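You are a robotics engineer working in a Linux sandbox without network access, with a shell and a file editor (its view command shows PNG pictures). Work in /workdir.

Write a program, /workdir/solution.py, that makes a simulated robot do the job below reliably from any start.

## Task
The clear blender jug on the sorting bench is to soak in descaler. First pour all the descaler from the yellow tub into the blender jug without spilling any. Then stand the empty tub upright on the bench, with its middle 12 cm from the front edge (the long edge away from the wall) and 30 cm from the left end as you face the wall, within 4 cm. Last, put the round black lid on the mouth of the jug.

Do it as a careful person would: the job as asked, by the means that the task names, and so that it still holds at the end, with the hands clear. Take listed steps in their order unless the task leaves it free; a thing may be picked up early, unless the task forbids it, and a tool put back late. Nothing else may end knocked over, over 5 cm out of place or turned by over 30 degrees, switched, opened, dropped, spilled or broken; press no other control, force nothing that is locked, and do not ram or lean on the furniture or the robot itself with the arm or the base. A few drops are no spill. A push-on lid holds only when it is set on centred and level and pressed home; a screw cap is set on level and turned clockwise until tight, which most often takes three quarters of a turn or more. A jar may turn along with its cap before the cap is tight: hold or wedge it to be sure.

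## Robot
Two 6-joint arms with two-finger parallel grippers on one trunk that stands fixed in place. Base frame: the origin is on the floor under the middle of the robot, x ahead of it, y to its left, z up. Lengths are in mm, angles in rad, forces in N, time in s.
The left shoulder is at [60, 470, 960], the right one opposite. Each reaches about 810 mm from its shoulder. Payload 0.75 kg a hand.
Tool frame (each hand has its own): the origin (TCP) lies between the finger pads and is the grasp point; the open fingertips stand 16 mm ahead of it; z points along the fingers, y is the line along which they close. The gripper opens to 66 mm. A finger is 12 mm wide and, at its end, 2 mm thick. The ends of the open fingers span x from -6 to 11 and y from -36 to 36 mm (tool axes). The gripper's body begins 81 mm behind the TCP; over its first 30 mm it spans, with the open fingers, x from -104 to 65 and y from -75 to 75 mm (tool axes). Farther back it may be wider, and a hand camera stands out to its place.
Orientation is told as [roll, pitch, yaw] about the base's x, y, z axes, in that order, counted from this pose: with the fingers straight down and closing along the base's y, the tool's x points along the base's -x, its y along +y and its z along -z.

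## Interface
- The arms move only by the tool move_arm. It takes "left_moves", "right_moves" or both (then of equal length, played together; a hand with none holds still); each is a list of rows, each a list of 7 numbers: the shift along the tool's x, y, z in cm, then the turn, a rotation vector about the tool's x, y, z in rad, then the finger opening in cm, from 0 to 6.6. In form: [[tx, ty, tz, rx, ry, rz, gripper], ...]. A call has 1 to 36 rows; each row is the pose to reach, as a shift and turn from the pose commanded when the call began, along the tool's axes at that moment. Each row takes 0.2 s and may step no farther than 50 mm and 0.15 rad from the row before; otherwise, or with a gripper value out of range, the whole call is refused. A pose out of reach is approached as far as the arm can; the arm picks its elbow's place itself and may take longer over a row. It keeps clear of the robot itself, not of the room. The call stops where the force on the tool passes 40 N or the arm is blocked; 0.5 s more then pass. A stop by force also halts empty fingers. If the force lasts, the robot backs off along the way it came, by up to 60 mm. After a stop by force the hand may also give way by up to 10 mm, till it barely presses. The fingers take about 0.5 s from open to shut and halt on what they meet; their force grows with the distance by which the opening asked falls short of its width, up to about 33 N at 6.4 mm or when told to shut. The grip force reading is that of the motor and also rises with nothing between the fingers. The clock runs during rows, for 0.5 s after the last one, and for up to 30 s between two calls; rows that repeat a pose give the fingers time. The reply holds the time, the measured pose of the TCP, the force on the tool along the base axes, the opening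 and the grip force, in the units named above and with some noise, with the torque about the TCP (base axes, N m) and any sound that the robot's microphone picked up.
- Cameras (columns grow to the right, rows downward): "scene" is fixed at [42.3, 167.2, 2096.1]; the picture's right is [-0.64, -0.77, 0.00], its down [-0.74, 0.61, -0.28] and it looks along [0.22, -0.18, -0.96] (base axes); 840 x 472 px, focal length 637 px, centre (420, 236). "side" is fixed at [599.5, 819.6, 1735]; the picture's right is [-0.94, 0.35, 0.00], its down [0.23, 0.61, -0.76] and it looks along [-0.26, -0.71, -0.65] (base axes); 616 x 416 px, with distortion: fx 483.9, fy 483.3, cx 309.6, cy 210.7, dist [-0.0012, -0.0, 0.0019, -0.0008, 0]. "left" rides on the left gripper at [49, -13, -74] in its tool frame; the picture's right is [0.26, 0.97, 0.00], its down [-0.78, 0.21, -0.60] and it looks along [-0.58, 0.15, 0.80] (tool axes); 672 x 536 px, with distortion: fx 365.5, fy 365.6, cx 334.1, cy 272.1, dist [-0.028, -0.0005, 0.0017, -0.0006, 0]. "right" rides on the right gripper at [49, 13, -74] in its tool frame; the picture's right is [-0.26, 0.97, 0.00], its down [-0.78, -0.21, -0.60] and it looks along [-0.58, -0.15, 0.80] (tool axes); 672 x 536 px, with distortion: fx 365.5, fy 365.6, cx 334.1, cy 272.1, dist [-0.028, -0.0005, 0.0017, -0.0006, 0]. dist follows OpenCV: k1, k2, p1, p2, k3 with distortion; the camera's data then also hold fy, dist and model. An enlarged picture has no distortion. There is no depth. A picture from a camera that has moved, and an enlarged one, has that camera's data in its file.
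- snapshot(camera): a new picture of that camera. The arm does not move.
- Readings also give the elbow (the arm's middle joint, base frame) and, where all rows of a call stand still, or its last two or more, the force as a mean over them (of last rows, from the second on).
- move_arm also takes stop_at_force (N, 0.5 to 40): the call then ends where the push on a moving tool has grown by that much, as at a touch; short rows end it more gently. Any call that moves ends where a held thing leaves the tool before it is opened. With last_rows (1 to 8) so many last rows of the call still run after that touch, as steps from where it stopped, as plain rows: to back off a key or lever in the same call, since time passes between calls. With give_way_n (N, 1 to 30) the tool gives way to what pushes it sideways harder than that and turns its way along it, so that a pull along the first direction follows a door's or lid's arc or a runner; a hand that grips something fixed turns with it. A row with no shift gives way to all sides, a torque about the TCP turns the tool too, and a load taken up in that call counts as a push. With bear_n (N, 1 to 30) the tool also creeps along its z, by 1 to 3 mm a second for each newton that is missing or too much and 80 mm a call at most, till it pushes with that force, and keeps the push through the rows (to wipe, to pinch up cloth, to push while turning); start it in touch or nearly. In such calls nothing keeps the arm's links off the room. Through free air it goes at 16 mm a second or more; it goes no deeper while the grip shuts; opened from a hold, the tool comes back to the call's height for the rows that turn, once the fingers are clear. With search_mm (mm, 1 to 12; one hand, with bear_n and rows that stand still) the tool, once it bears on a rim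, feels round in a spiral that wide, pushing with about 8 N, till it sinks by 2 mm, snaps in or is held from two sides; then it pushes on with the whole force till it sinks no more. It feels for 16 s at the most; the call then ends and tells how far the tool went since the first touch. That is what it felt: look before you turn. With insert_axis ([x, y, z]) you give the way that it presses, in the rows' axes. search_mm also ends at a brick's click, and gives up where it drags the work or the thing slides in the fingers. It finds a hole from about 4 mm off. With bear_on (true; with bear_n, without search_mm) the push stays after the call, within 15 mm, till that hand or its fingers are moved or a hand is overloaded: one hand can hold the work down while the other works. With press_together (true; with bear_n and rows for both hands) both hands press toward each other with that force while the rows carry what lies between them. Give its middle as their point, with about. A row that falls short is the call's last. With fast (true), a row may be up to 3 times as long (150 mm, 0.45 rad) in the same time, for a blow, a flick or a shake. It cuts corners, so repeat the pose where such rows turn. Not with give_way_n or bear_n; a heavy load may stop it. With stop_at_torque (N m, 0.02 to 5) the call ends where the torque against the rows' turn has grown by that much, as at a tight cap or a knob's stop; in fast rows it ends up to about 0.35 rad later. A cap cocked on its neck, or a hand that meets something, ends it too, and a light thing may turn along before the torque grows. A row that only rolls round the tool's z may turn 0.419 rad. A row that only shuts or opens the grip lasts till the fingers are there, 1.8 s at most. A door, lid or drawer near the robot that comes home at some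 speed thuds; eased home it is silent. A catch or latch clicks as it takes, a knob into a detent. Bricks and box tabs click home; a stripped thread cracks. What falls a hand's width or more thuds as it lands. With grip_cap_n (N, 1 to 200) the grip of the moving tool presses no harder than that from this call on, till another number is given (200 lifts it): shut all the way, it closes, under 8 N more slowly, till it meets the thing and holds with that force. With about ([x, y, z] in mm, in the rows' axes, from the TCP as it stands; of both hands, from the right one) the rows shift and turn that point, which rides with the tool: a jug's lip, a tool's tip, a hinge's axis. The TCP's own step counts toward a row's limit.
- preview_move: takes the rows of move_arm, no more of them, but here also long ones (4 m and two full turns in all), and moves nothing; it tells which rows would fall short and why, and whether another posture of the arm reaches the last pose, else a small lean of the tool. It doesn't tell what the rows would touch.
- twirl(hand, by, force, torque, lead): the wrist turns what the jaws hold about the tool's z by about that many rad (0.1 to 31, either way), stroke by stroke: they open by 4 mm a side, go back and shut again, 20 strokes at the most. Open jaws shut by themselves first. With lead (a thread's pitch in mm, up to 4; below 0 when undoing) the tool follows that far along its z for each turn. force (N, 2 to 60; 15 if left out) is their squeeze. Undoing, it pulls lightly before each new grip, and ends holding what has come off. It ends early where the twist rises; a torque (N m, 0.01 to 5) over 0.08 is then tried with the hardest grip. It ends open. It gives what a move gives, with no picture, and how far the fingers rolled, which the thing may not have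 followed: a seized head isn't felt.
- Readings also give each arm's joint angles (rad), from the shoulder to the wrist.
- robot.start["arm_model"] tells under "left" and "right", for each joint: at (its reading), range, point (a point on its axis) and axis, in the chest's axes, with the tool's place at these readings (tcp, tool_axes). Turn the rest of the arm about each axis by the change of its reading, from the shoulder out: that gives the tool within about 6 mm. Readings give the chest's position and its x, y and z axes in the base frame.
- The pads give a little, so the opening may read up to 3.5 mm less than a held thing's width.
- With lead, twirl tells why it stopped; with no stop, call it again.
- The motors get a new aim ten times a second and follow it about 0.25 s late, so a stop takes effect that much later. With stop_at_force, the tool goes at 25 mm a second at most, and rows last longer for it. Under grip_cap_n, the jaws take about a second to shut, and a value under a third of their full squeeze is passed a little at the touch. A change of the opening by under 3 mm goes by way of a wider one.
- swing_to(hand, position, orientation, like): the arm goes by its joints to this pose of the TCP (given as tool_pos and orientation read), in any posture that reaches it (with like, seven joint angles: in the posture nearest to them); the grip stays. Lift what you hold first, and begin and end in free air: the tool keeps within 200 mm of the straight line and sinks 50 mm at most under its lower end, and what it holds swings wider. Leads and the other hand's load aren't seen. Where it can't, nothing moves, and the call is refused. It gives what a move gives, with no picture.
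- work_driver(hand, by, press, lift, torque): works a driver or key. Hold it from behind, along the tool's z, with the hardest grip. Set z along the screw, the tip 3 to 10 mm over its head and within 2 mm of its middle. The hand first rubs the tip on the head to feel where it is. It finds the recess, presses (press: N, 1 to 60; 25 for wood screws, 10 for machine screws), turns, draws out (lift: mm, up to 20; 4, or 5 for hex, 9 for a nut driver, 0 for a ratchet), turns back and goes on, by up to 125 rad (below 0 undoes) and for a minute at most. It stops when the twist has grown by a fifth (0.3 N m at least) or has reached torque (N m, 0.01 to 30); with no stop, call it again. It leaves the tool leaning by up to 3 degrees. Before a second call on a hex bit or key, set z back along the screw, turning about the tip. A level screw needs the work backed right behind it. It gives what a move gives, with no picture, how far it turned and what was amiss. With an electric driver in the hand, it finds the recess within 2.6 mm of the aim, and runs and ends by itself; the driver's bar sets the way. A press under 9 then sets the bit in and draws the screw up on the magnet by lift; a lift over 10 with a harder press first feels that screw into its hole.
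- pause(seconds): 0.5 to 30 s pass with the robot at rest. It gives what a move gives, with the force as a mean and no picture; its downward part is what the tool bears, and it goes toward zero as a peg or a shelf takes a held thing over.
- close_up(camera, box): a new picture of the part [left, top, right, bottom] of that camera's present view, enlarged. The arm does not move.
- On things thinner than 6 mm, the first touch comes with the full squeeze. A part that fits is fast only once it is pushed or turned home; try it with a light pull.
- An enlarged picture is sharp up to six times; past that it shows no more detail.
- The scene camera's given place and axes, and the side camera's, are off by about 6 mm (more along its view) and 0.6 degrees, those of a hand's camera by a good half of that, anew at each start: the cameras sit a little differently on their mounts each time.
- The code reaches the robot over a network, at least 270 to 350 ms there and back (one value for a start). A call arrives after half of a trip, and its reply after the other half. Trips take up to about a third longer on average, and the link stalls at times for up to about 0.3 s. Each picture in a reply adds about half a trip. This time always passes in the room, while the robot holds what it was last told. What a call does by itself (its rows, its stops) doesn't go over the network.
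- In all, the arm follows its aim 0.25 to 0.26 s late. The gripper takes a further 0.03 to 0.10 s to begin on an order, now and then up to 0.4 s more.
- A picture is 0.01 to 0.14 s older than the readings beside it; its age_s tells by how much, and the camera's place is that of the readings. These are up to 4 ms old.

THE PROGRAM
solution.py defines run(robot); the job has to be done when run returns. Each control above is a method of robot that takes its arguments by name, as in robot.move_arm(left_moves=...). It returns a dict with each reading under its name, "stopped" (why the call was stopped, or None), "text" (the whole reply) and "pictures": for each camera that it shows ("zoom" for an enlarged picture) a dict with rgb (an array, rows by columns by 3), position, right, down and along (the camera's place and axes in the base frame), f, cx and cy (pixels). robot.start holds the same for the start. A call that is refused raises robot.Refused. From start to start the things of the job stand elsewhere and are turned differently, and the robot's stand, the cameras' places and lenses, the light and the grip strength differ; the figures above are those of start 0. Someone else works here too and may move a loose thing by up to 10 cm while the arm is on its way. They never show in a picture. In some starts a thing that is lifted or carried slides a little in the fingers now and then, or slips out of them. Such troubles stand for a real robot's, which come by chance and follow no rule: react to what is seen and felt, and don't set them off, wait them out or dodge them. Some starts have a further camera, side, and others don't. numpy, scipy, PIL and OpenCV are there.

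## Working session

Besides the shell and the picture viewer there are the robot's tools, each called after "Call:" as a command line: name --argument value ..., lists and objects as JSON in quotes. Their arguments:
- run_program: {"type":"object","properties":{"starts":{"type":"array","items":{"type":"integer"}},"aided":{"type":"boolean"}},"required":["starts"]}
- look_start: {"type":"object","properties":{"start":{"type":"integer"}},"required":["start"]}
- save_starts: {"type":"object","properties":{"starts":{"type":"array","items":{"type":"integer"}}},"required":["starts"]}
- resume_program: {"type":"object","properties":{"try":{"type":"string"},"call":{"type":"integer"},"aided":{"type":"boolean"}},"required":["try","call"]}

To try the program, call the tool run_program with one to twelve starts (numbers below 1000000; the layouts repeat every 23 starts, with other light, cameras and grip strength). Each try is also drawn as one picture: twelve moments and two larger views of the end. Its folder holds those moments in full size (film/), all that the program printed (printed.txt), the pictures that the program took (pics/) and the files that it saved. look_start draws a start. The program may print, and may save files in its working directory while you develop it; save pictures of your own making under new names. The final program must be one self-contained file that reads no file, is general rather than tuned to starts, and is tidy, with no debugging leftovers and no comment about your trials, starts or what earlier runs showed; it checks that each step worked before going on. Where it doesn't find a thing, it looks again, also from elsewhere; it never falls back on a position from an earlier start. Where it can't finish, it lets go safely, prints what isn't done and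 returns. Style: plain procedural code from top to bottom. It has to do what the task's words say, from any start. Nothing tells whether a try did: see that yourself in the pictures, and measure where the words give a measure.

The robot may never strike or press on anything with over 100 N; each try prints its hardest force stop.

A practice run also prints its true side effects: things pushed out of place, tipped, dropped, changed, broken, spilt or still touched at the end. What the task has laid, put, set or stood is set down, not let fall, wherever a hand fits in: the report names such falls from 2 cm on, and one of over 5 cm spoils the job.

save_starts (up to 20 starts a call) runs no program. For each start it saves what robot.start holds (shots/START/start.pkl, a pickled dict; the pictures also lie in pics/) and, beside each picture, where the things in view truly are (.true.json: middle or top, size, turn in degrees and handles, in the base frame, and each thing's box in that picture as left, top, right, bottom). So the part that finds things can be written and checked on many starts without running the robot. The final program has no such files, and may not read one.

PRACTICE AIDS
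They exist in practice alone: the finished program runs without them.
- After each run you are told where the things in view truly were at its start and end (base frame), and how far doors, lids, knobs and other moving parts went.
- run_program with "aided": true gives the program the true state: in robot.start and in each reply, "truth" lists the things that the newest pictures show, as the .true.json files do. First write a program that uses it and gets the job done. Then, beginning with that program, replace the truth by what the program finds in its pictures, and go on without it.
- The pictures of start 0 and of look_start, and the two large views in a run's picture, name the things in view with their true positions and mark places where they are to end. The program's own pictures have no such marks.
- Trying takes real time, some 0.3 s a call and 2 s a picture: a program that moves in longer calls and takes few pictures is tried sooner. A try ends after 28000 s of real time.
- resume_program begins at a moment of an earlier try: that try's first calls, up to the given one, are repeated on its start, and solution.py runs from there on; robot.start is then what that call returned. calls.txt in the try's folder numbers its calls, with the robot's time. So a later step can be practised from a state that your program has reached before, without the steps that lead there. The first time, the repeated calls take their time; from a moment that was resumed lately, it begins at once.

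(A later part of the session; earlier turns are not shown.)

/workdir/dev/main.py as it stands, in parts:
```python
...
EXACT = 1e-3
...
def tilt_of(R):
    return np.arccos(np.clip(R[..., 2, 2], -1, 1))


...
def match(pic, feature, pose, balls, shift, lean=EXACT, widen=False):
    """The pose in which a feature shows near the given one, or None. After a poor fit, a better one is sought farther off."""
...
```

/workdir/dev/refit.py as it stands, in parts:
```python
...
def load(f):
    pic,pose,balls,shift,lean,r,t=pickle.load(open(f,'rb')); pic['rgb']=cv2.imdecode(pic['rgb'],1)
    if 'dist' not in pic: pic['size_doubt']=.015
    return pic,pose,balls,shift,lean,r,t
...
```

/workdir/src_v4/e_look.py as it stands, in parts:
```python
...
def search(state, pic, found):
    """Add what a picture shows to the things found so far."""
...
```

View /workdir/out/m1.png

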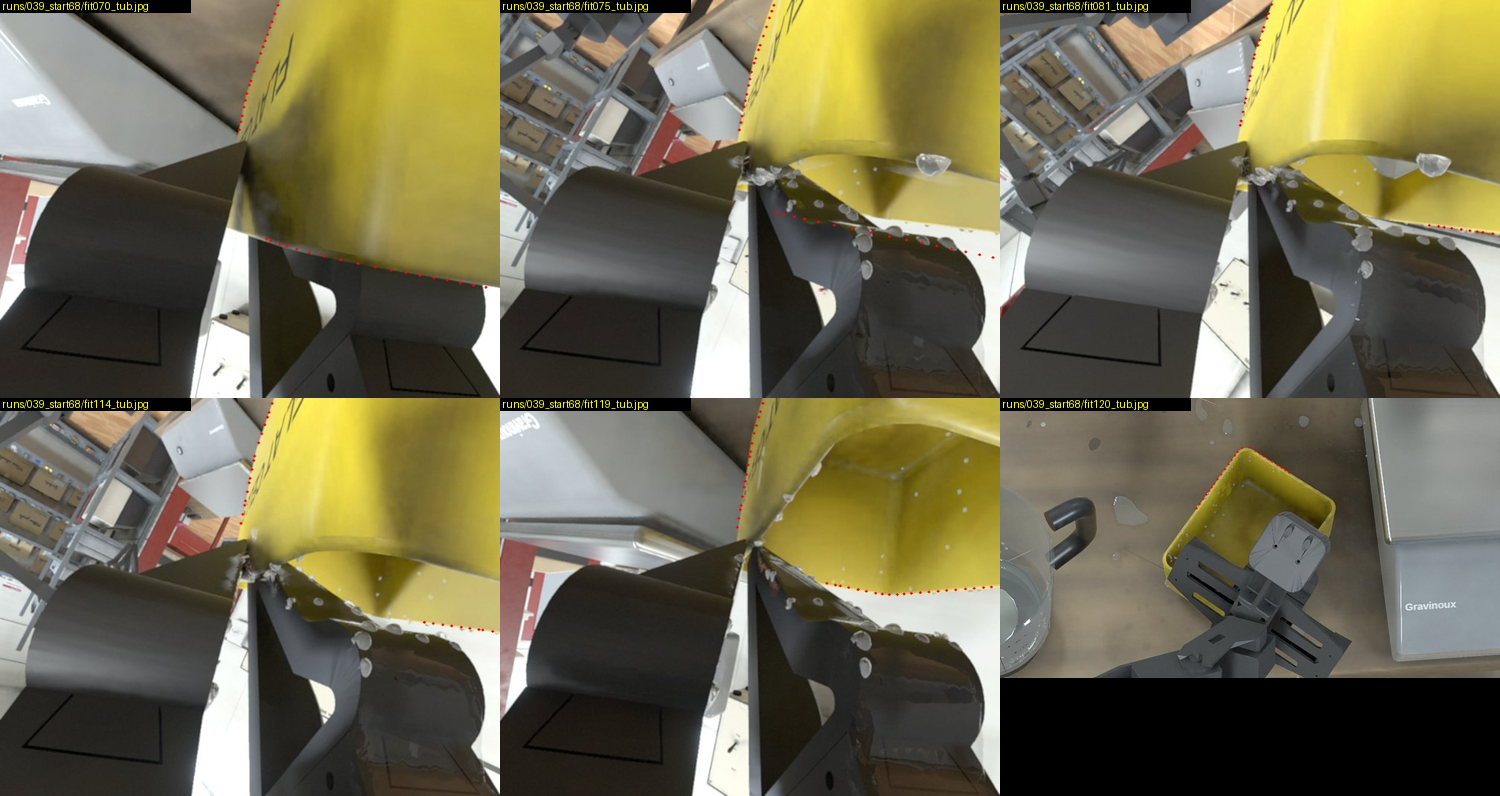

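```bash
cd /workdir; cut -c1-200 runs/039_start50/log.txt | sed -n 1,110p
```

```text
 fit #0 fingers hand q 1.00 n 100 d [-3.4 -0.7  3.5] [-0.  -0.   0.1] at [ -3.4  -0.7 106.5] tilt 0.1 
 fit #0 fingers hand q 1.00 n 107 d [ 0.   0.9 -1. ] [-0.1 -0.1  0.1] at [  0.    0.9 102. ] tilt 0.1 
== pour_descaler #0
== go_home #0
 fit #2 tub scene q 1.00 n 192 d [ 0.5  3.7 -0. ] [-0.  -0.   0.7] at [ 284.7 -110.1  900. ] tilt 0.0 TRUE [291. -97. 900.] yaw 33.0 tilt 0
 fit #3 cone scene q 1.00 n 55 d [-4.3 -0.   0. ] [-0.  0.  0.] at [339.7 120.  963. ] tilt 0.0 TRUE [344. 134. 963.] yaw -53.0 tilt 0
 fit #3 rim scene q 0.91 n 159 d [ 0.1  1.8 -0. ] [ 0. -0. -0.] at [339.8 121.8 963. ] tilt 0.0 TRUE [344. 134. 963.] yaw -53.0 tilt 0
 fit #4 lid scene q 0.85 n 180 d [ 2.7  1.2 -0. ] [-0. -0.  0.] at [ 606.7 -106.8  879.5] tilt 0.0 TRUE [614. -91. 879.] yaw -60.0 tilt 0
survey tub [ 284.7 -110.1  860. ] yaw 33 TRUE [291. -97. 900.] yaw 33.0 tilt 0
survey bench [ 474. -186.  860.] yaw 0 
survey jug [339.8 121.8 860. ] yaw -54 TRUE [344. 134. 963.] yaw -53.0 tilt 0
survey lid [ 606.7 -106.8  860. ] yaw 0 TRUE [614. -91. 879.] yaw -60.0 tilt 0
survey scale [ 360. -354.  860.] yaw 0 
choose tub 50 (1.0, 'left', array([63.6, 16. , 68. ]), 'lean 49', 'dn', array([ 239.7,   96.6, 1128.7]))
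== pick_up #4
== travel #4
   #5 left n30 t27.9 [ 211.3    8.6 1043. ] miss [ 1.7  1.6 -3. ] 0.9 F [-2.6 14.  -3.5] w 40.1 0.2 
   #6 left n3 t29.3 [ 208.9    5.9 1044.3] miss [-0.7 -1.1 -1.7] 0.2 F [-0.4  2.5 -5.8] w 40.1 0.1 
 fit #7 tub scene q 0.99 n 170 d [ 0.  0. -0.] [-0. -0. -0.] at [ 284.7 -110.1  900. ] tilt 0.0 TRUE [291. -97. 900.] yaw 33.0 tilt 0
 fit #8 tub hand q 1.00 n 118 d [ 5.9 16.9 -6.6] [-0.3  0.2  1. ] at [290.5 -93.2 893.4] tilt 0.3 TRUE [291. -97. 900.] yaw 33.0 tilt 0
sight tub [289.4 -93.9 893.2] TRUE [291. -97. 900.] yaw 33.0 tilt 0 bias [0.3 0.1 1. ]
== travel #8
   #9 left n7 t34.2 [219.1 -98.8 985.6] miss [ 2.3 -0.2  2.9] 0.3 F [-1.6 14.5  0.5] w 40.1 0.0 
   #10 left n3 t35.6 [216.2 -99.  981. ] miss [-0.6 -0.4 -1.7] 0.3 F [ 0.8 -3.2  5.8] w 40.1 0.0 
   #11 left n4 t37.2 [ 221.8 -111.4  964.5] miss [-3.6  0.6  1. ] 0.2 F [-2.7 15.7  1.2] w 40.1 0.0 
 fit #12 tub hand q 0.97 n 88 d [4.  4.2 2.4] [-0.1 -0.2  0.1] at [293.4 -89.7 895.6] tilt 0.2 TRUE [291. -97. 900.] yaw 33.0 tilt 0
sight tub [293.2 -89.7 895.4] TRUE [291. -97. 900.] yaw 33.0 tilt 0 bias [0.4 0.3 1. ]
   #13 left n5 t39.7 [ 239.2 -124.6  943. ] miss [-0.5 -0.6  0.4] 0.3 F [-2.7 16.5  1.2] w 40.1 0.0 
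 fit #14 tub hand q 1.00 n 71 d [ 0.4  0.2 -0.2] [-0.1  0.1  0. ] at [293.6 -89.5 895.3] tilt 0.1 TRUE [291. -97. 900.] yaw 33.0 tilt 0
sight tub [293.7 -89.4 895.4] TRUE [291. -97. 900.] yaw 33.0 tilt 0 bias [0.4 0.4 1.1]
   #15 left n3 t41.8 [ 247.8 -133.6  927.6] miss [ 1.1  0.4 -0.4] 0.1 F [-4.8 16.1  2.3] w 40.1 0.0 
 fit #16 tub hand q 1.00 n 71 d [0.  0.5 0.2] [ 0.  -0.1  0.1] at [293.7 -88.9 895.5] tilt 0.1 TRUE [291. -97. 900.] yaw 33.0 tilt 0
sight tub [293.7 -89.  895.5] TRUE [291. -97. 900.] yaw 33.0 tilt 0 bias [0.5 0.4 1.1]
   #17 left n3 t44.1 [ 250.  -136.7  923.4] miss [ 1.2  0.1 -0.1] 0.4 F [-2.9 18.2  1.1] w 40.1 0.1 
   #18 left n4 t45.9 [ 250.2 -137.6  923.4] miss [ 0.2 -0.9  0. ] 0.1 F [-3.9 16.5  1.4] w 2.7 27.7 
 fit #19 tub hand q 1.00 n 75 d [ 0.1  0.6 -0.7] [-0.3  0.7 -0.3] at [32.3 63.6  4.9] tilt 130.4 TRUE [292. -97. 900.] yaw 33.0 tilt 0
check_hold True: held tub [293.9 -88.2 895.9] tilt 0.7 TRUE [292. -97. 900.] yaw 33.0 tilt 0 bias [0.5 0.4 1.1] shift [ 4.7 16.2  0. ]
   #20 left n6 t48.8 [ 250.  -135.4  937.4] miss [ -0.2   2.2 -16. ] 2.0 F [  1.8  -0.4 -13.1] w 2.7 28.1 
   #21 left n4 t50.4 [ 249.6 -139.   955.7] miss [-0.6 -1.4  2.3] 1.0 F [ -0.3  -8.  -10.7] w 2.7 27.5 
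 fit #22 tub hand q 0.97 n 75 d [ 0.1 -0.4  2. ] [ 0.1  0.9 -0.1] at [32.3 63.2  6.8] tilt 129.5 TRUE [293. -99. 931.] yaw 32.0 tilt 1
check_hold True: held tub [294.4 -91.8 926.6] tilt 1.0 TRUE [293. -99. 931.] yaw 32.0 tilt 1 bias [0.5 0.4 1.1] shift [ 4.7 16.2  0. ]
 fit #23 tub scene q 1.00 n 111 d [-3.5 -5.4 -0.1] [-1.2 -0.4 -0.3] at [290.9 -97.3 926.4] tilt 0.6 TRUE [293. -99. 932.] yaw 32.0 tilt 1
align_scene True: held tub [294.4 -91.8 926.6] tilt 1.0 TRUE [293. -99. 932.] yaw 32.0 tilt 1 bias [0.5 0.4 1.1] shift [ 8.2 21.6  0. ]
== aim_tub #23
pour rating 1.00 (0, np.float64(-135.0), array([30., 30., 30., 30., 30., 30., 30.]))
== carry #23
   #24 left n3 t70.1 [ 250.1 -136.6  962. ] miss [0.5 2.4 0.3] 0.8 F [  1.   -2.  -11.4] w 2.7 27.8 
   #25 left n19 t77.5 [ 232.3 -125.4 1092. ] miss [ 25.5 -37.8 -74.3] 13.3 F [ 1.5 -2.6  6.3] w 0.0 21.6 stopped in row 12 (left hand): the held thing left the tool; the commanded pose is now the meas
PRINT Trouble: the left arm stopped: stopped in row 12 (left hand): the held thing left the tool; the commanded pose is now the measured one.
== clear_away #25
== let_go #25
   #26 left n4 t79.7 [ 231.6 -125.3 1090.4] miss [-0.7  0.1 -1.6] 0.2 F [-2.   9.  -4.6] w 40.1 0.1 
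   #27 left n3 t81.1 [ 231.7 -124.9 1094.1] miss [ 0.1  0.4 -4.3] 0.5 F [-6.  17.5 -8.5] w 40.1 0.1 
   #28 left n3 t82.5 [ 230.2 -125.7 1102. ] miss [-1.4 -0.4  3.6] 0.2 F [-5.9 16.9 -7.8] w 40.1 0.0 
   #29 left n11 t85.5 [ 217.2  -78.6 1143. ] miss [  0.6  -5.1 -18.1] 1.3 F [  5.6 -18.1   3.7] w 40.1 0.0 
== go_home #29
== travel #29
   #30 left n34 t96.4 [ 302.4  471.7 1155.2] miss [ 1.9  1.7 -2.9] 1.2 F [11.9 -1.6  7.3] w 40.1 0.1 
   #31 left n3 t97.8 [ 299.7  471.6 1157.5] miss [-0.8  1.6 -0.6] 0.5 F [ 1.5  0.3 -7.1] w 40.1 0.0 
== pour_descaler #31
== go_home #31
 fit #33 tub scene q 0.40 n 185 d [ 1.8  0.7 -0. ] [ 0.   0.  -0.4] at [ 211.7 -128.2  900. ] tilt 0.0 TRUE [ 207. -138.  893.] yaw 0.0 tilt 44
 fit #33 tub scene q 0.41 n 185 d [ 1.8  1.  -0. ] [ 0.   0.  -0.4] at [ 211.7 -127.9  900. ] tilt 0.0 TRUE [ 207. -138.  893.] yaw 0.0 tilt 44
 fit #33 tub scene q 0.41 n 184 d [ 1.8  0.7 -0. ] [ 0.   0.  -0.3] at [ 211.7 -128.2  900. ] tilt 0.0 TRUE [ 207. -138.  893.] yaw 0.0 tilt 44
 fit #34 cone scene q 1.00 n 59 d [-3.7 -1.7  0. ] [-0.  0. -0.] at [340.5  91.9 963. ] tilt 0.0 TRUE [337.3  84.2 963. ] yaw -54.0 tilt 0
 fit #34 rim scene q 0.97 n 122 d [0.3 1.8 0. ] [0. 0. 0.] at [340.8  93.7 963. ] tilt 0.0 TRUE [337.3  84.2 963. ] yaw -54.0 tilt 0
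 fit #35 lid scene q 0.11 n 171 d [-28.4  -0.8   0. ] [ 0.  0. -0.] at [ 243.9 -151.2  879.5] tilt 0.0 TRUE [614. -91. 879.] yaw -60.0 tilt 0
 fit #35 lid scene q 0.14 n 173 d [-30.2   0.4   0. ] [0. 0. 0.] at [ 242.  -149.9  879.5] tilt 0.0 TRUE [614. -91. 879.] yaw -60.0 tilt 0
 fit #35 lid scene q 0.14 n 173 d [-41.5   6.9  -0. ] [-0.  0.  0.] at [ 230.7 -143.5  879.5] tilt 0.0 TRUE [614. -91. 879.] yaw -60.0 tilt 0
 fit #36 lid scene q 0.20 n 172 d [26.5 -8.2 -0. ] [-0.  0.  0.] at [ 350.8 -162.6  879.5] tilt 0.0 TRUE [614. -91. 879.] yaw -60.0 tilt 0
 fit #36 lid scene q 0.14 n 177 d [26.9 15.8  0. ] [ 0.  0. -0.] at [ 351.1 -138.6  879.5] tilt 0.0 TRUE [614. -91. 879.] yaw -60.0 tilt 0
 fit #36 lid scene q 0.15 n 178 d [26.8 15.8  0. ] [ 0.  0. -0.] at [ 351.  -138.6  879.5] tilt 0.0 TRUE [614. -91. 879.] yaw -60.0 tilt 0
 fit #37 lid scene q 0.10 n 170 d [ -4.8 -19.6   0. ] [-0.  0.  0.] at [ 539.5 -274.   879.5] tilt 0.0 TRUE [614. -91. 879.] yaw -60.0 tilt 0
 fit #37 lid scene q 0.06 n 175 d [ -4.5 -22.2  -0. ] [-0. -0.  0.] at [ 539.7 -276.6  879.5] tilt 0.0 TRUE [614. -91. 879.] yaw -60.0 tilt 0
 fit #37 lid scene q 0.09 n 179 d [ -4.8 -23.    0. ] [ 0.  0. -0.] at [ 539.4 -277.4  879.5] tilt 0.0 TRUE [614. -91. 879.] yaw -60.0 tilt 0
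 fit #39 lid scene q 0.13 n 172 d [-25.    0.9   0. ] [ 0. -0.  0.] at [ 247.2 -149.5  879.5] tilt 0.0 TRUE [614. -91. 879.] yaw -60.0 tilt 0
 fit #39 lid scene q 0.11 n 170 d [-28.1   4.6   0. ] [ 0. -0.  0.] at [ 244.1 -145.8  879.5] tilt 0.0 TRUE [614. -91. 879.] yaw -60.0 tilt 0
 fit #39 lid scene q 0.17 n 173 d [-42.4   4.7  -0. ] [0. 0. 0.] at [ 229.9 -145.7  879.5] tilt 0.0 TRUE [614. -91. 879.] yaw -60.0 tilt 0
 fit #40 lid scene q 0.18 n 185 d [-5.   0.5 -0. ] [ 0.  0. -0.] at [ 663.3 -113.9  879.5] tilt 0.0 TRUE [614. -91. 879.] yaw -60.0 tilt 0
 fit #40 lid scene q 0.90 n 183 d [-53.3  29.3   0. ] [-0. -0.  0.] at [615.  -85.1 879.5] tilt 0.0 TRUE [614. -91. 879.] yaw -60.0 tilt 0
survey tub [ 209.9 -128.9  860. ] yaw 0 TRUE [ 207. -138.  893.] yaw 0.0 tilt 44
survey bench [ 482.2 -164.4  860. ] yaw 0 
survey jug [340.8  93.7 860. ] yaw -51 TRUE [337.3  84.2 963. ] yaw -54.0 tilt 0
survey lid [615.  -85.1 860. ] yaw 0 TRUE [614. -91. 879.] yaw -60.0 tilt 0
survey scale [ 368.2 -332.4  860. ] yaw 0 
choose tub 60 (0.91, 'left', array([63.6,  8. , 68. ]), 'lean 42', 'dn', array([ 246.6,   51.6, 1128.7]))
== pick_up #40
== travel #40
   #41 left n32 t152.6 [ 211.4   -8.1 1059.5] miss [ 1.5  0.6 -2.3] 1.4 F [-5.5 16.2 -5.8] w 40.1 0.1 
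   #42 left n3 t154.1 [ 207.6  -10.7 1060.3] miss [-2.3 -2.  -1.5] 0.4 F [  5.6 -18.    5.9] w 40.1 0.0 
 fit #43 tub scene q 0.38 n 99 d [ 1.8 -5.  -0. ] [-0.  -0.  -0.4] at [ 211.7 -133.9  900. ] tilt 0.0 TRUE [ 207. -138.  893.] yaw 0.0 tilt 44
 fit #43 tub scene q 0.38 n 98 d [ 1.8 -3.   0. ] [-0.   0.  -0.4] at [ 211.7 -131.9  900. ] tilt 0.0 TRUE [ 207. -138.  893.] yaw 0.0 tilt 44
 fit #43 tub scene q 0.39 n 104 d [ 2.1 -6.7 -0. ] [-0.  -0.  -0.5] at [ 212.  -135.6  900. ] tilt 0.0 TRUE [ 207. -138.  893.] yaw 0.0 tilt 44
PRINT Trouble: the tub is no longer where it was.
== clear_away #43
== go_home #43
== travel #43
   #44 left n34 t164.9 [ 302.3  471.6 1155.3] miss [ 1.8  1.6 -2.8] 1.0 F [ 5.6 -1.  -0.8] w 40.1 0.0 
   #45 left n3 t166.4 [ 300.1  471.  1157.7] miss [-0.4  1.  -0.4] 0.5 F [ 2.6  0.9 -4.2] w 40.1 0.1 
== pour_descaler #45
== go_home #45
 fit #47 tub scene q 0.39 n 185 d [ 1.8  0.9 -0. ] [ 0.   0.  -0.5] at [ 211.7 -127.9  900. ] tilt 0.0 TRUE [ 207. -138.  893.] yaw 0.0 tilt 44
 fit #47 tub scene q 0.41 n 183 d [ 1.8 -0.7 -0. ] [ 0.   0.  -0.5] at [ 211.7 -129.5  900. ] tilt 0.0 TRUE [ 207. -138.  893.] yaw 0.0 tilt 44
 fit #47 tub scene q 0.43 n 185 d [ 1.8 -0.3 -0. ] [-0.   0.  -0.4] at [ 211.7 -129.1  900. ] tilt 0.0 TRUE [ 207. -138.  893.] yaw 0.0 tilt 44
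 fit #48 cone scene q 1.00 n 58 d [-3.7 -1.6  0. ] [-0.  0. -0.] at [340.5  92.  963. ] tilt 0.0 TRUE [337.3  84.2 963. ] yaw -54.0 tilt 0
 fit #48 rim scene q 0.96 n 123 d [0.3 1.8 0. ] [0. 0. 0.] at [340.8  93.8 963. ] tilt 0.0 TRUE [337.3  84.2 963. ] yaw -54.0 tilt 0
 fit #49 lid scene q 0.18 n 164 d [-22.6   6.5   0. ] [ 0. -0. -0.] at [ 249.6 -147.9  879.5] tilt 0.0 TRUE [614. -91. 879.] yaw -60.0 tilt 0
 fit #49 lid scene q 0.11 n 170 d [-29.8   6.8  -0. ] [0. 0. 0.] at [ 242.4 -147.6  879.5] tilt 0.0 TRUE [614. -91. 879.] yaw -60.0 tilt 0
 fit #49 lid scene q 0.15 n 169 d [-41.9   7.8  -0. ] [ 0.  0. -0.] at [ 230.3 -146.6  879.5] tilt 0.0 TRUE [614. -91. 879.] yaw -60.0 tilt 0
 fit #50 lid scene q 0.20 n 173 d [26.6 -8.2 -0. ] [-0.  0. -0.] at [ 350.8 -162.6  879.5] tilt 0.0 TRUE [614. -91. 879.] yaw -60.0 tilt 0
```

```bash
cd /workdir; cp -r src src_v7; cat dev/ed.py dev/build.py; ls dev/t2*.py dev/t3*.py | xargs head -12 | cut -c1-160 | head -150
```

```text
def sub(f,a,b,n=1):
    f='/workdir/src/'+f; s=open(f).read(); assert s.count(a)==n,(f,a,s.count(a)); open(f,'w').write(s.replace(a,b))
def func(f,name,new):
    """Replace a whole top-level function."""
    import re
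    f='/workdir/src/'+f; s=open(f).read()
    m=re.search(r'^def '+name+r'\(.*?(?=\n\n\n|\n\Z)',s,re.S|re.M); assert m,(f,name)
    s=s[:m.start()]+new.strip('\n')+s[m.end():] if new else s[:m.start()]+s[m.end()+3:]
    open(f,'w').write(s)
import glob
open('/workdir/dev/main.py','w').write(''.join(open(f).read() for f in sorted(glob.glob('/workdir/src/*.py'))).rstrip()+'\n')
==> dev/t2.py <==
import sys,time,pickle; sys.path.insert(0,'dev')
from main import *
from mont import mont
from util import truth,poly
import plan
ims=[]
for s in (14,8,21,4,13,9):
    st=pickle.load(open(f'shots/{s}/start.pkl','rb')); pic=st['pictures']['scene'];W=plan.world(truth(s))
    B=[arm_balls(h,np.delete(st[h+'_joint angles'],2)*JOINT_SIGN[h],hand_balls(h,66)) for h in HANDS]
    balls=np.concatenate([b[0] for b in B]),np.concatenate([b[1] for b in B])+15
    tub=find_tub(pic);tub,qt=fit(pic,tub,tub_outline,yellow_step,balls,(6,6,1),(.01,.01,.08)); e=tub[0]-W['tub'][0];e[2]=0
    pic['position']=pic['position']-e

==> dev/t20.py <==
# does the lid's outline fit an uncovered jug?
import sys,pickle,glob,cv2; sys.path.insert(0,'dev')
from main import *
for f in sorted(glob.glob('runs/01[78]*/fit*_cone.pkl')):
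    pic,pose,balls,shift,lean,r,t=pickle.load(open(f,'rb')); pic['rgb']=cv2.imdecode(pic['rgb'],1)
    if r[1]>.9: print(f[5:],'%.2f'%fit(pic,(seat_of(r[0]),np.eye(3)),lid_outline,dark_step,balls,(10,10,EXACT),(.06,.06,EXACT))[1],end=' | ')

==> dev/t21.py <==
# does the cone's outline fit a covered jug?
import sys,pickle,glob,cv2; sys.path.insert(0,'dev')
from main import *
for f in sorted(glob.glob('runs/01[2-8]*/fit*_lid.pkl')):
    pic,pose,balls,shift,lean,r,t=pickle.load(open(f,'rb')); pic['rgb']=cv2.imdecode(pic['rgb'],1)
    if 'dist' not in pic and abs(r[0][0][2]-1053)<2 and balls[0][:,0].max()<400 and r[1]>.5:
        print(f[5:],'lid %.2f'%r[1],'cone %.2f'%fit(pic,on_bench(r[0][0]),cone_outline,steel_step,balls,(3,3,EXACT),EXACT)[1])

==> dev/t22.py <==
import sys,pickle,glob,cv2,random; sys.path.insert(0,'dev')
from main import *
fs=sorted(glob.glob('runs/018*/fit*_tub.pkl')+glob.glob('runs/021*/fit*_tub.pkl')); D={'scene':[],'hand':[]}
random.seed(1); random.shuffle(fs)
for f in fs:
    pic,pose,balls,shift,lean,r,t=pickle.load(open(f,'rb'))
    k='hand' if 'dist' in pic else 'scene'
    if r[1]>.5 and len(D[k])<(45 if k=='scene' else 25):
        pic['rgb']=cv2.imdecode(pic['rgb'],1); D[k].append((pic,pose,balls,shift,lean))
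for bottom,taper,d,c in eval(sys.argv[1]):
    o=lambda eye: prism_outline(eye,ring(*(TUB_HALF-d),c),0,TUB_HEIGHT,(bottom,taper))
    out=''

==> dev/t23.py <==
import sys,pickle,glob,cv2; sys.path.insert(0,'dev')
from main import *
from PIL import Image
ims=[]
for f in sys.argv[1:]:
    pic,pose,balls,shift,lean,r,t=pickle.load(open(f,'rb')); pic['rgb']=cv2.imdecode(pic['rgb'],1)
    y=yellowness(smooth(pic)); im=cv2.applyColorMap(np.clip((y+.3)/1.2*255,0,255).astype(np.uint8),cv2.COLORMAP_TURBO)[...,::-1]
    im=cv2.resize(im,(600,int(600*im.shape[0]/im.shape[1]))); ims.append(np.pad(im,((0,480-im.shape[0]),(0,0),(0,0))))
bar=cv2.applyColorMap(np.tile(np.linspace(0,255,600*len(ims)).astype(np.uint8),(20,1)),cv2.COLORMAP_TURBO)[...,::-1].copy()
for v in (0,.1,.2,.3,.4,.6): cv2.putText(bar,str(v),(int((v+.3)/1.2*600*len(ims)),15),0,.5,(0,0,0))
Image.fromarray(np.r_[np.concatenate(ims,1),bar]).save('out/m1.png')

==> dev/t24.py <==
from t4 import *
for s in map(int,sys.argv[1:]):
    w=wd(s); w['tub']=compose(w['bench'],(TUB_SPOT,np.eye(3))); u=covering_uses(w)
    print(s,*[show(choose('lid',[x for x in u if (x[2][1][2,0]>0)==up],w,[])).split('->')[0].split('[')[0]+show(choose('lid',[x for x in u if (x[2][1][2,0]>0)==

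==> dev/t25.py <==
import sys,pickle,glob,cv2,re; sys.path.insert(0,'dev')
import main as M
from main import *
last=[None]; mv=M.moved
def spy(p,pv,c): last[0]=c; return mv(p,pv,c)
M.moved=spy
for run in sorted(glob.glob(sys.argv[1])):
  for name in sys.argv[2].split(','):
    out=''
    for f in sorted(glob.glob(f'{run}/fit*_{name}.pkl')):
        pic,pose,balls,shift,lean,r,t=pickle.load(open(f,'rb'))
        if 'dist' in pic or r[1]<.4 or not t: continue

==> dev/t26.py <==
import sys,random; sys.path.insert(0,'dev')
from refit import *
fs=sorted(glob.glob('runs/018*/fit*_tub.pkl')+glob.glob('runs/02[12]*/fit*_tub.pkl')); D={'scene':[],'hand':[]}
random.seed(1); random.shuffle(fs)
for f in fs:
    r=pickle.load(open(f,'rb')); k='hand' if 'dist' in r[0] else 'scene'
    if (r[5][1]>.3 and r[5][1]<.8) or random.random()<.12: D[k].append(f)
print({k:len(v) for k,v in D.items()})
for lo in eval(sys.argv[1]):
    def st(i,o):
        y=yellowness(i); return np.minimum(y-yellowness(o),.6)*lo[1]*(y>lo[0])
    out=''

==> dev/t27.py <==
import sys; sys.path.insert(0,'dev')
from refit import *
ims=[]
for run in sorted(glob.glob('runs/018*')+glob.glob('runs/02[12]*')):
    fs=[f for f in sorted(glob.glob(run+'/fit*_lid.pkl')) if 'dist' in pickle.load(open(f,'rb'))[0]]
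    for f in fs[:2]:
        pic,pose,balls,shift,lean,r,t=load(f); ray=unit(pose[0]-pic['position']); im=draw(pic,r[0],'lid',balls)
        c=project(pic,middle_of('lid',r[0])); h=int(100*365/np.linalg.norm(pose[0]-pic['position'])); im=np.pad(im,((400,400),(400,400),(0,0)))
        im=cv2.resize(im[int(c[1]+400-h*.8):int(c[1]+400+h*.8),int(c[0]+400-h):int(c[0]+400+h)],(300,240),interpolation=cv2.INTER_AREA)
        cv2.putText(im,f"{f[5:-8].replace('_start','/').replace('/fit','/')} {r[1]:.2f} el{np.degrees(np.arcsin(-ray[2])):.0f}",(2,14),0,.45,(0,255,0),1); ims.a
sheet(ims,6,300)

==> dev/t28.py <==
import sys,time; sys.path.insert(0,'dev')
from refit import *
ims=[]
for f in sys.argv[1:]:
    pic,pose,balls,shift,lean,r,t=load(f); rng=np.random.default_rng(0); R=[]
    for k in range(40):
        if k<20: s=shifted(pose,rng.normal(0,14,3)); s=(s[0],rotation(rng.normal(0,.05,3)*[1,1,0])@s[1])
        else: s=max(R,key=lambda r:r[0])[1]; s=shifted(s,rng.normal(0,3,3))
        p,q=fit(pic,s,lid_outline,dark_step,balls,8 if k<20 else 4,(.04,.04,EXACT)); R.append((q,p))
    R.sort(key=lambda r:-r[0]); print(f,pose[0],*['%.2f %s %s'%(q,p[0],np.degrees(Rotation.from_matrix(p[1]@pose[1].T).as_rotvec())) for q,p in R[:4]],sep='\n')
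sheet(ims,2,900)

==> dev/t29.py <==
# gold fits for hand-camera lid pictures
import sys,time; sys.path.insert(0,'dev')
from refit import *
G=[]
runs=sorted(glob.glob('runs/018*')+glob.glob('runs/02[12]*'))[int(sys.argv[1])::2]
for run in runs:
    fs=[f for f in sorted(glob.glob(run+'/fit*_lid.pkl')) if 'dist' in pickle.load(open(f,'rb'))[0]]
    for n,f in enumerate(fs[:2]):
        pic,pose,balls,shift,lean,r,t=load(f); rng=np.random.default_rng(0); R=[(r[1],r[0])]
        for k in range(30 if r[1]<.7 else 8):
            s=max(R,key=lambda r:r[0])[1]; s=shifted(s,rng.normal(0,3,3)); s=(s[0],rotation(rng.normal(0,.03,3)*[1,1,0])@s[1])
            p,q=fit(pic,s,lid_outline,dark_step,balls,5,(.04,.04,EXACT)); R.append((q,p))

==> dev/t3.py <==
from dbg import *
import time
rng=np.random.default_rng(1); ims=[]
def test(f,h,w,pose,outline,step,shift,lean,n=4):
    pic=loadpic('/workdir/runs/'+f+'.png'); tool=tool_of(pic,h); B=finger_balls(w); balls=place(tool,B[:,:3]),B[:,3]
    print(f)
    for i in range(n):
        g=moved(pose,np.array([0,0,30.]),np.r_[rng.normal(size=3)*shift*.6,rng.normal(size=3)*np.array(lean)*.3])
        t=time.time();p,q=fit(pic,g,outline,step,balls,shift,lean)
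        print('   ',p[0]-pose[0],rv(p[1]@pose[1].T),round(q,2),round(time.time()-t,1),'in tool',compose(inverse(tool),p)[0])
    ims.append(draw(pic,p,outline,balls))
L=on_bench((646,76))

==> dev/t30.py <==
import sys,time; sys.path.insert(0,'dev')
from refit import *
G=pickle.load(open('/tmp/gold0.pkl','rb'))+pickle.load(open('/tmp/gold1.pkl','rb'))
```

```bash
cd /workdir; cat dev/refit.py; cat > dev/t32.py <<'E'
import sys,re; sys.path.insert(0,'dev')
from refit import *
for run in sorted(glob.glob('runs/02[2-3]*')+glob.glob('runs/03[89]*')):
    fs=[]
    for f in sorted(glob.glob(run+'/fit*_lid.pkl')):
        r=pickle.load(open(f,'rb'))
        if 'dist' not in r[0] and abs(r[1][0][2]-1053)<.01 and np.ndim(r[3]) and r[3][0]==10: fs.append(f)
    if not fs: continue
    pic,pose,balls,shift,lean,r,t=load(fs[-1]); out=run[5:]
    for lean in (.06,.02,EXACT):
        m=match(pic,'lid',pose,balls,(10,10,EXACT),(lean,lean,EXACT))
        out+=' | None' if m is None else ' | off %4.1f %4.1f tilt %.1f'%(*(m[0]-pose[0])[:2],np.degrees(tilt_of(m[1])))
    c=[f for f in sorted(glob.glob(run+'/fit*_cone.pkl'))][-1]; j=pickle.load(open(c,'rb'))[6]
    g=lambda s: np.array(re.search(r'\[(.*?)\]',s)[1].split(),float)
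    print(out,' true',(g(t)-g(j))[:2] if t and j else '')
E
python3 dev/t32.py
```

```text
"""refit.py out cols files...: match again and draw"""
import sys,pickle,glob,cv2,re; sys.path.insert(0,'/workdir/dev')
import main as M
from main import *
from PIL import Image
np.set_printoptions(precision=1,suppress=True,linewidth=200)
def load(f):
    pic,pose,balls,shift,lean,r,t=pickle.load(open(f,'rb')); pic['rgb']=cv2.imdecode(pic['rgb'],1)
    if 'dist' not in pic: pic['size_doubt']=.015
    return pic,pose,balls,shift,lean,r,t
def draw(pic,p,name,balls,text=''):
    X,_=outline_in_view(pic,p,FEATURES[name][0],balls); uv=project(pic,place(p,X)); im=((pic['rgb']/255.)**.75*255).astype(np.uint8)
    for u in uv[::2]: cv2.circle(im,(int(u[0]*8-4),int(u[1]*8-4)),10,(255,0,0),-1,cv2.LINE_AA,3)
    cv2.putText(im,text,(5,20),0,.6,(0,255,0),2); return im
def sheet(ims,cols,w,out='/workdir/out/m1.png'):
    ims=[cv2.resize(i,(w,int(w*i.shape[0]/i.shape[1])),interpolation=cv2.INTER_AREA) for i in ims]; h=max(i.shape[0] for i in ims)
    ims=[np.pad(i,((0,h-i.shape[0]),(0,0),(0,0))) for i in ims]; ims+=[ims[0]*0]*(-len(ims)%cols)
    Image.fromarray(np.concatenate([np.concatenate(ims[k:k+cols],1) for k in range(0,len(ims),cols)])).save(out)
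if __name__=='__main__':
    ims=[]
    for f in sys.argv[3:]:
        name=f.split('_')[-1][:-4]; pic,pose,balls,shift,lean,r,t=load(f)
        for k in ((1,1),(3,4))[:1+(name=='tub')]:
            p,q=fit(pic,pose,*FEATURES[name][:2],balls,np.multiply(shift,k[0]),np.multiply(lean,k[1]))
            print(f[5:],k,'%.2f>%.2f'%(r[1],q),p[0]-pose[0],np.degrees(Rotation.from_matrix(p[1]@pose[1].T).as_rotvec()),t); ims.append(draw(pic,p,name,balls,f[5:]+' %.2f'%q))
    sheet(ims,int(sys.argv[1]),int(sys.argv[2]))
022_start10 | off -0.1  0.6 tilt 1.7 | off -0.1  0.9 tilt 0.4 | off -0.1  1.0 tilt 0.0  true [1.3 0. ]
022_start16 | off  2.3 -0.3 tilt 1.8 | off  2.1 -0.7 tilt 0.3 | off  2.0 -0.7 tilt 0.0  true [1.4 0.1]
022_start18 | off  1.7  0.9 tilt 0.7 | off  1.7  0.8 tilt 0.4 | off  1.6  0.8 tilt 0.0  true [1.6 1.6]
022_start19 | off -0.1 -1.8 tilt 1.0 | off -0.1 -1.9 tilt 0.5 | off -0.2 -2.0 tilt 0.0  true [-0.5 -1.7]
022_start22 | off  1.4  1.4 tilt 2.7 | off  1.1  1.0 tilt 0.5 | off  1.0  0.9 tilt 0.0  true [2.7 1.9]
022_start9 | off  0.4  0.4 tilt 2.1 | off  0.1  0.2 tilt 0.8 | off -0.2  0.1 tilt 0.0  true [1.3 1. ]
023_start11 | off -0.9 -0.5 tilt 1.5 | off -0.8 -0.7 tilt 0.3 | off -0.8 -0.8 tilt 0.0  true [-0.6 -0.1]
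023_start12 | off -0.6  1.7 tilt 3.1 | off -0.1  2.0 tilt 0.5 | off -0.0  2.2 tilt 0.0  true [-0.8  2.5]
023_start13 | off  1.3 -1.6 tilt 2.5 | off  1.8 -1.7 tilt 0.5 | off  2.0 -1.7 tilt 0.0  true [ 1.  -1.9]
023_start14 | off  0.7 -1.2 tilt 0.8 | off  0.8 -1.2 tilt 0.5 | off  0.9 -1.3 tilt 0.0  true [ 0.1 -0.6]
023_start15 | off  1.9  1.8 tilt 1.4 | off  1.2  1.3 tilt 0.3 | off  1.3  1.3 tilt 0.0  true [2. 1.]
023_start17 | off  1.5  0.4 tilt 2.2 | off  1.1  0.2 tilt 0.5 | off  1.0  0.2 tilt 0.0  true [1.9 0.7]
023_start20 | off -0.9  1.0 tilt 3.4 | off -1.1  1.6 tilt 0.9 | off -1.2  1.7 tilt 0.0  true [-1.1  1.3]
023_start21 | off  1.2 -1.0 tilt 2.2 | off  1.2 -0.9 tilt 0.2 | off  1.3 -0.9 tilt 0.0  true [ 1.  -0.8]
023_start25 | off -2.0  1.9 tilt 2.3 | off -2.4  1.5 tilt 0.4 | off -2.4  1.3 tilt 0.0  true [-1.   2.3]
023_start26 | off  0.2  0.5 tilt 2.5 | off  0.4 -0.0 tilt 0.5 | off  0.5 -0.1 tilt 0.0  true [0.  1.6]
038_start26 | off -1.0 -1.0 tilt 2.8 | off -0.7 -1.5 tilt 0.5 | off -0.6 -1.6 tilt 0.0  true [-1.  -0.4]
038_start47 | off  1.2 -0.3 tilt 0.1 | off  1.2 -0.3 tilt 0.0 | off  1.2 -0.3 tilt 0.0  true [ 0.8 -0.4]
039_start46 | off  0.2 -0.2 tilt 1.3 | off  0.7 -0.3 tilt 0.3 | off  0.6 -0.1 tilt 0.0  true [-1.  -0.3]
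039_start48 | off  1.4  0.7 tilt 2.6 | off  1.5  0.3 tilt 0.5 | off  1.5  0.2 tilt 0.0  true [1.  1.3]
039_start49 | off  1.4 -2.0 tilt 2.1 | off  1.5 -1.6 tilt 0.4 | off  1.5 -1.4 tilt 0.0  true [ 1.  -2.4]
039_start51 | off  0.8  0.5 tilt 0.3 | off  0.8  0.8 tilt 0.1 | off  0.8  0.8 tilt 0.0  true [0.  1.5]
039_start52 | off  2.3 -0.9 tilt 2.7 | off  1.5 -1.0 tilt 0.7 | off  1.3 -1.1 tilt 0.0  true [ 2.  -1.1]
039_start53 | off  0.5  0.7 tilt 1.9 | off  0.6  0.3 tilt 0.4 | off  0.6  0.2 tilt 0.0  true [-0.3  1.4]
039_start54 | off -1.0 -0.6 tilt 2.5 | off -0.7 -1.0 tilt 0.7 | off -0.6 -1.1 tilt 0.0  true [-0.5  0.4]
039_start62 | off -0.9 -2.2 tilt 2.2 | off -0.7 -2.4 tilt 0.2 | off -0.7 -2.5 tilt 0.0  true [-2.6 -2.9]
039_start64 | off -1.2  0.8 tilt 1.4 | off -1.2  0.6 tilt 0.6 | off -1.3  0.5 tilt 0.0  true [-1.1  1.5]
039_start67 | off -0.8  1.6 tilt 1.1 | off -0.5  1.4 tilt 0.2 | off -0.5  1.4 tilt 0.0  true [-2.   2.2]
039_start68 | off -1.7  0.8 tilt 2.6 | off -2.2  0.6 tilt 0.6 | off -2.3  0.5 tilt 0.0  true [-1.9  2.1]
```

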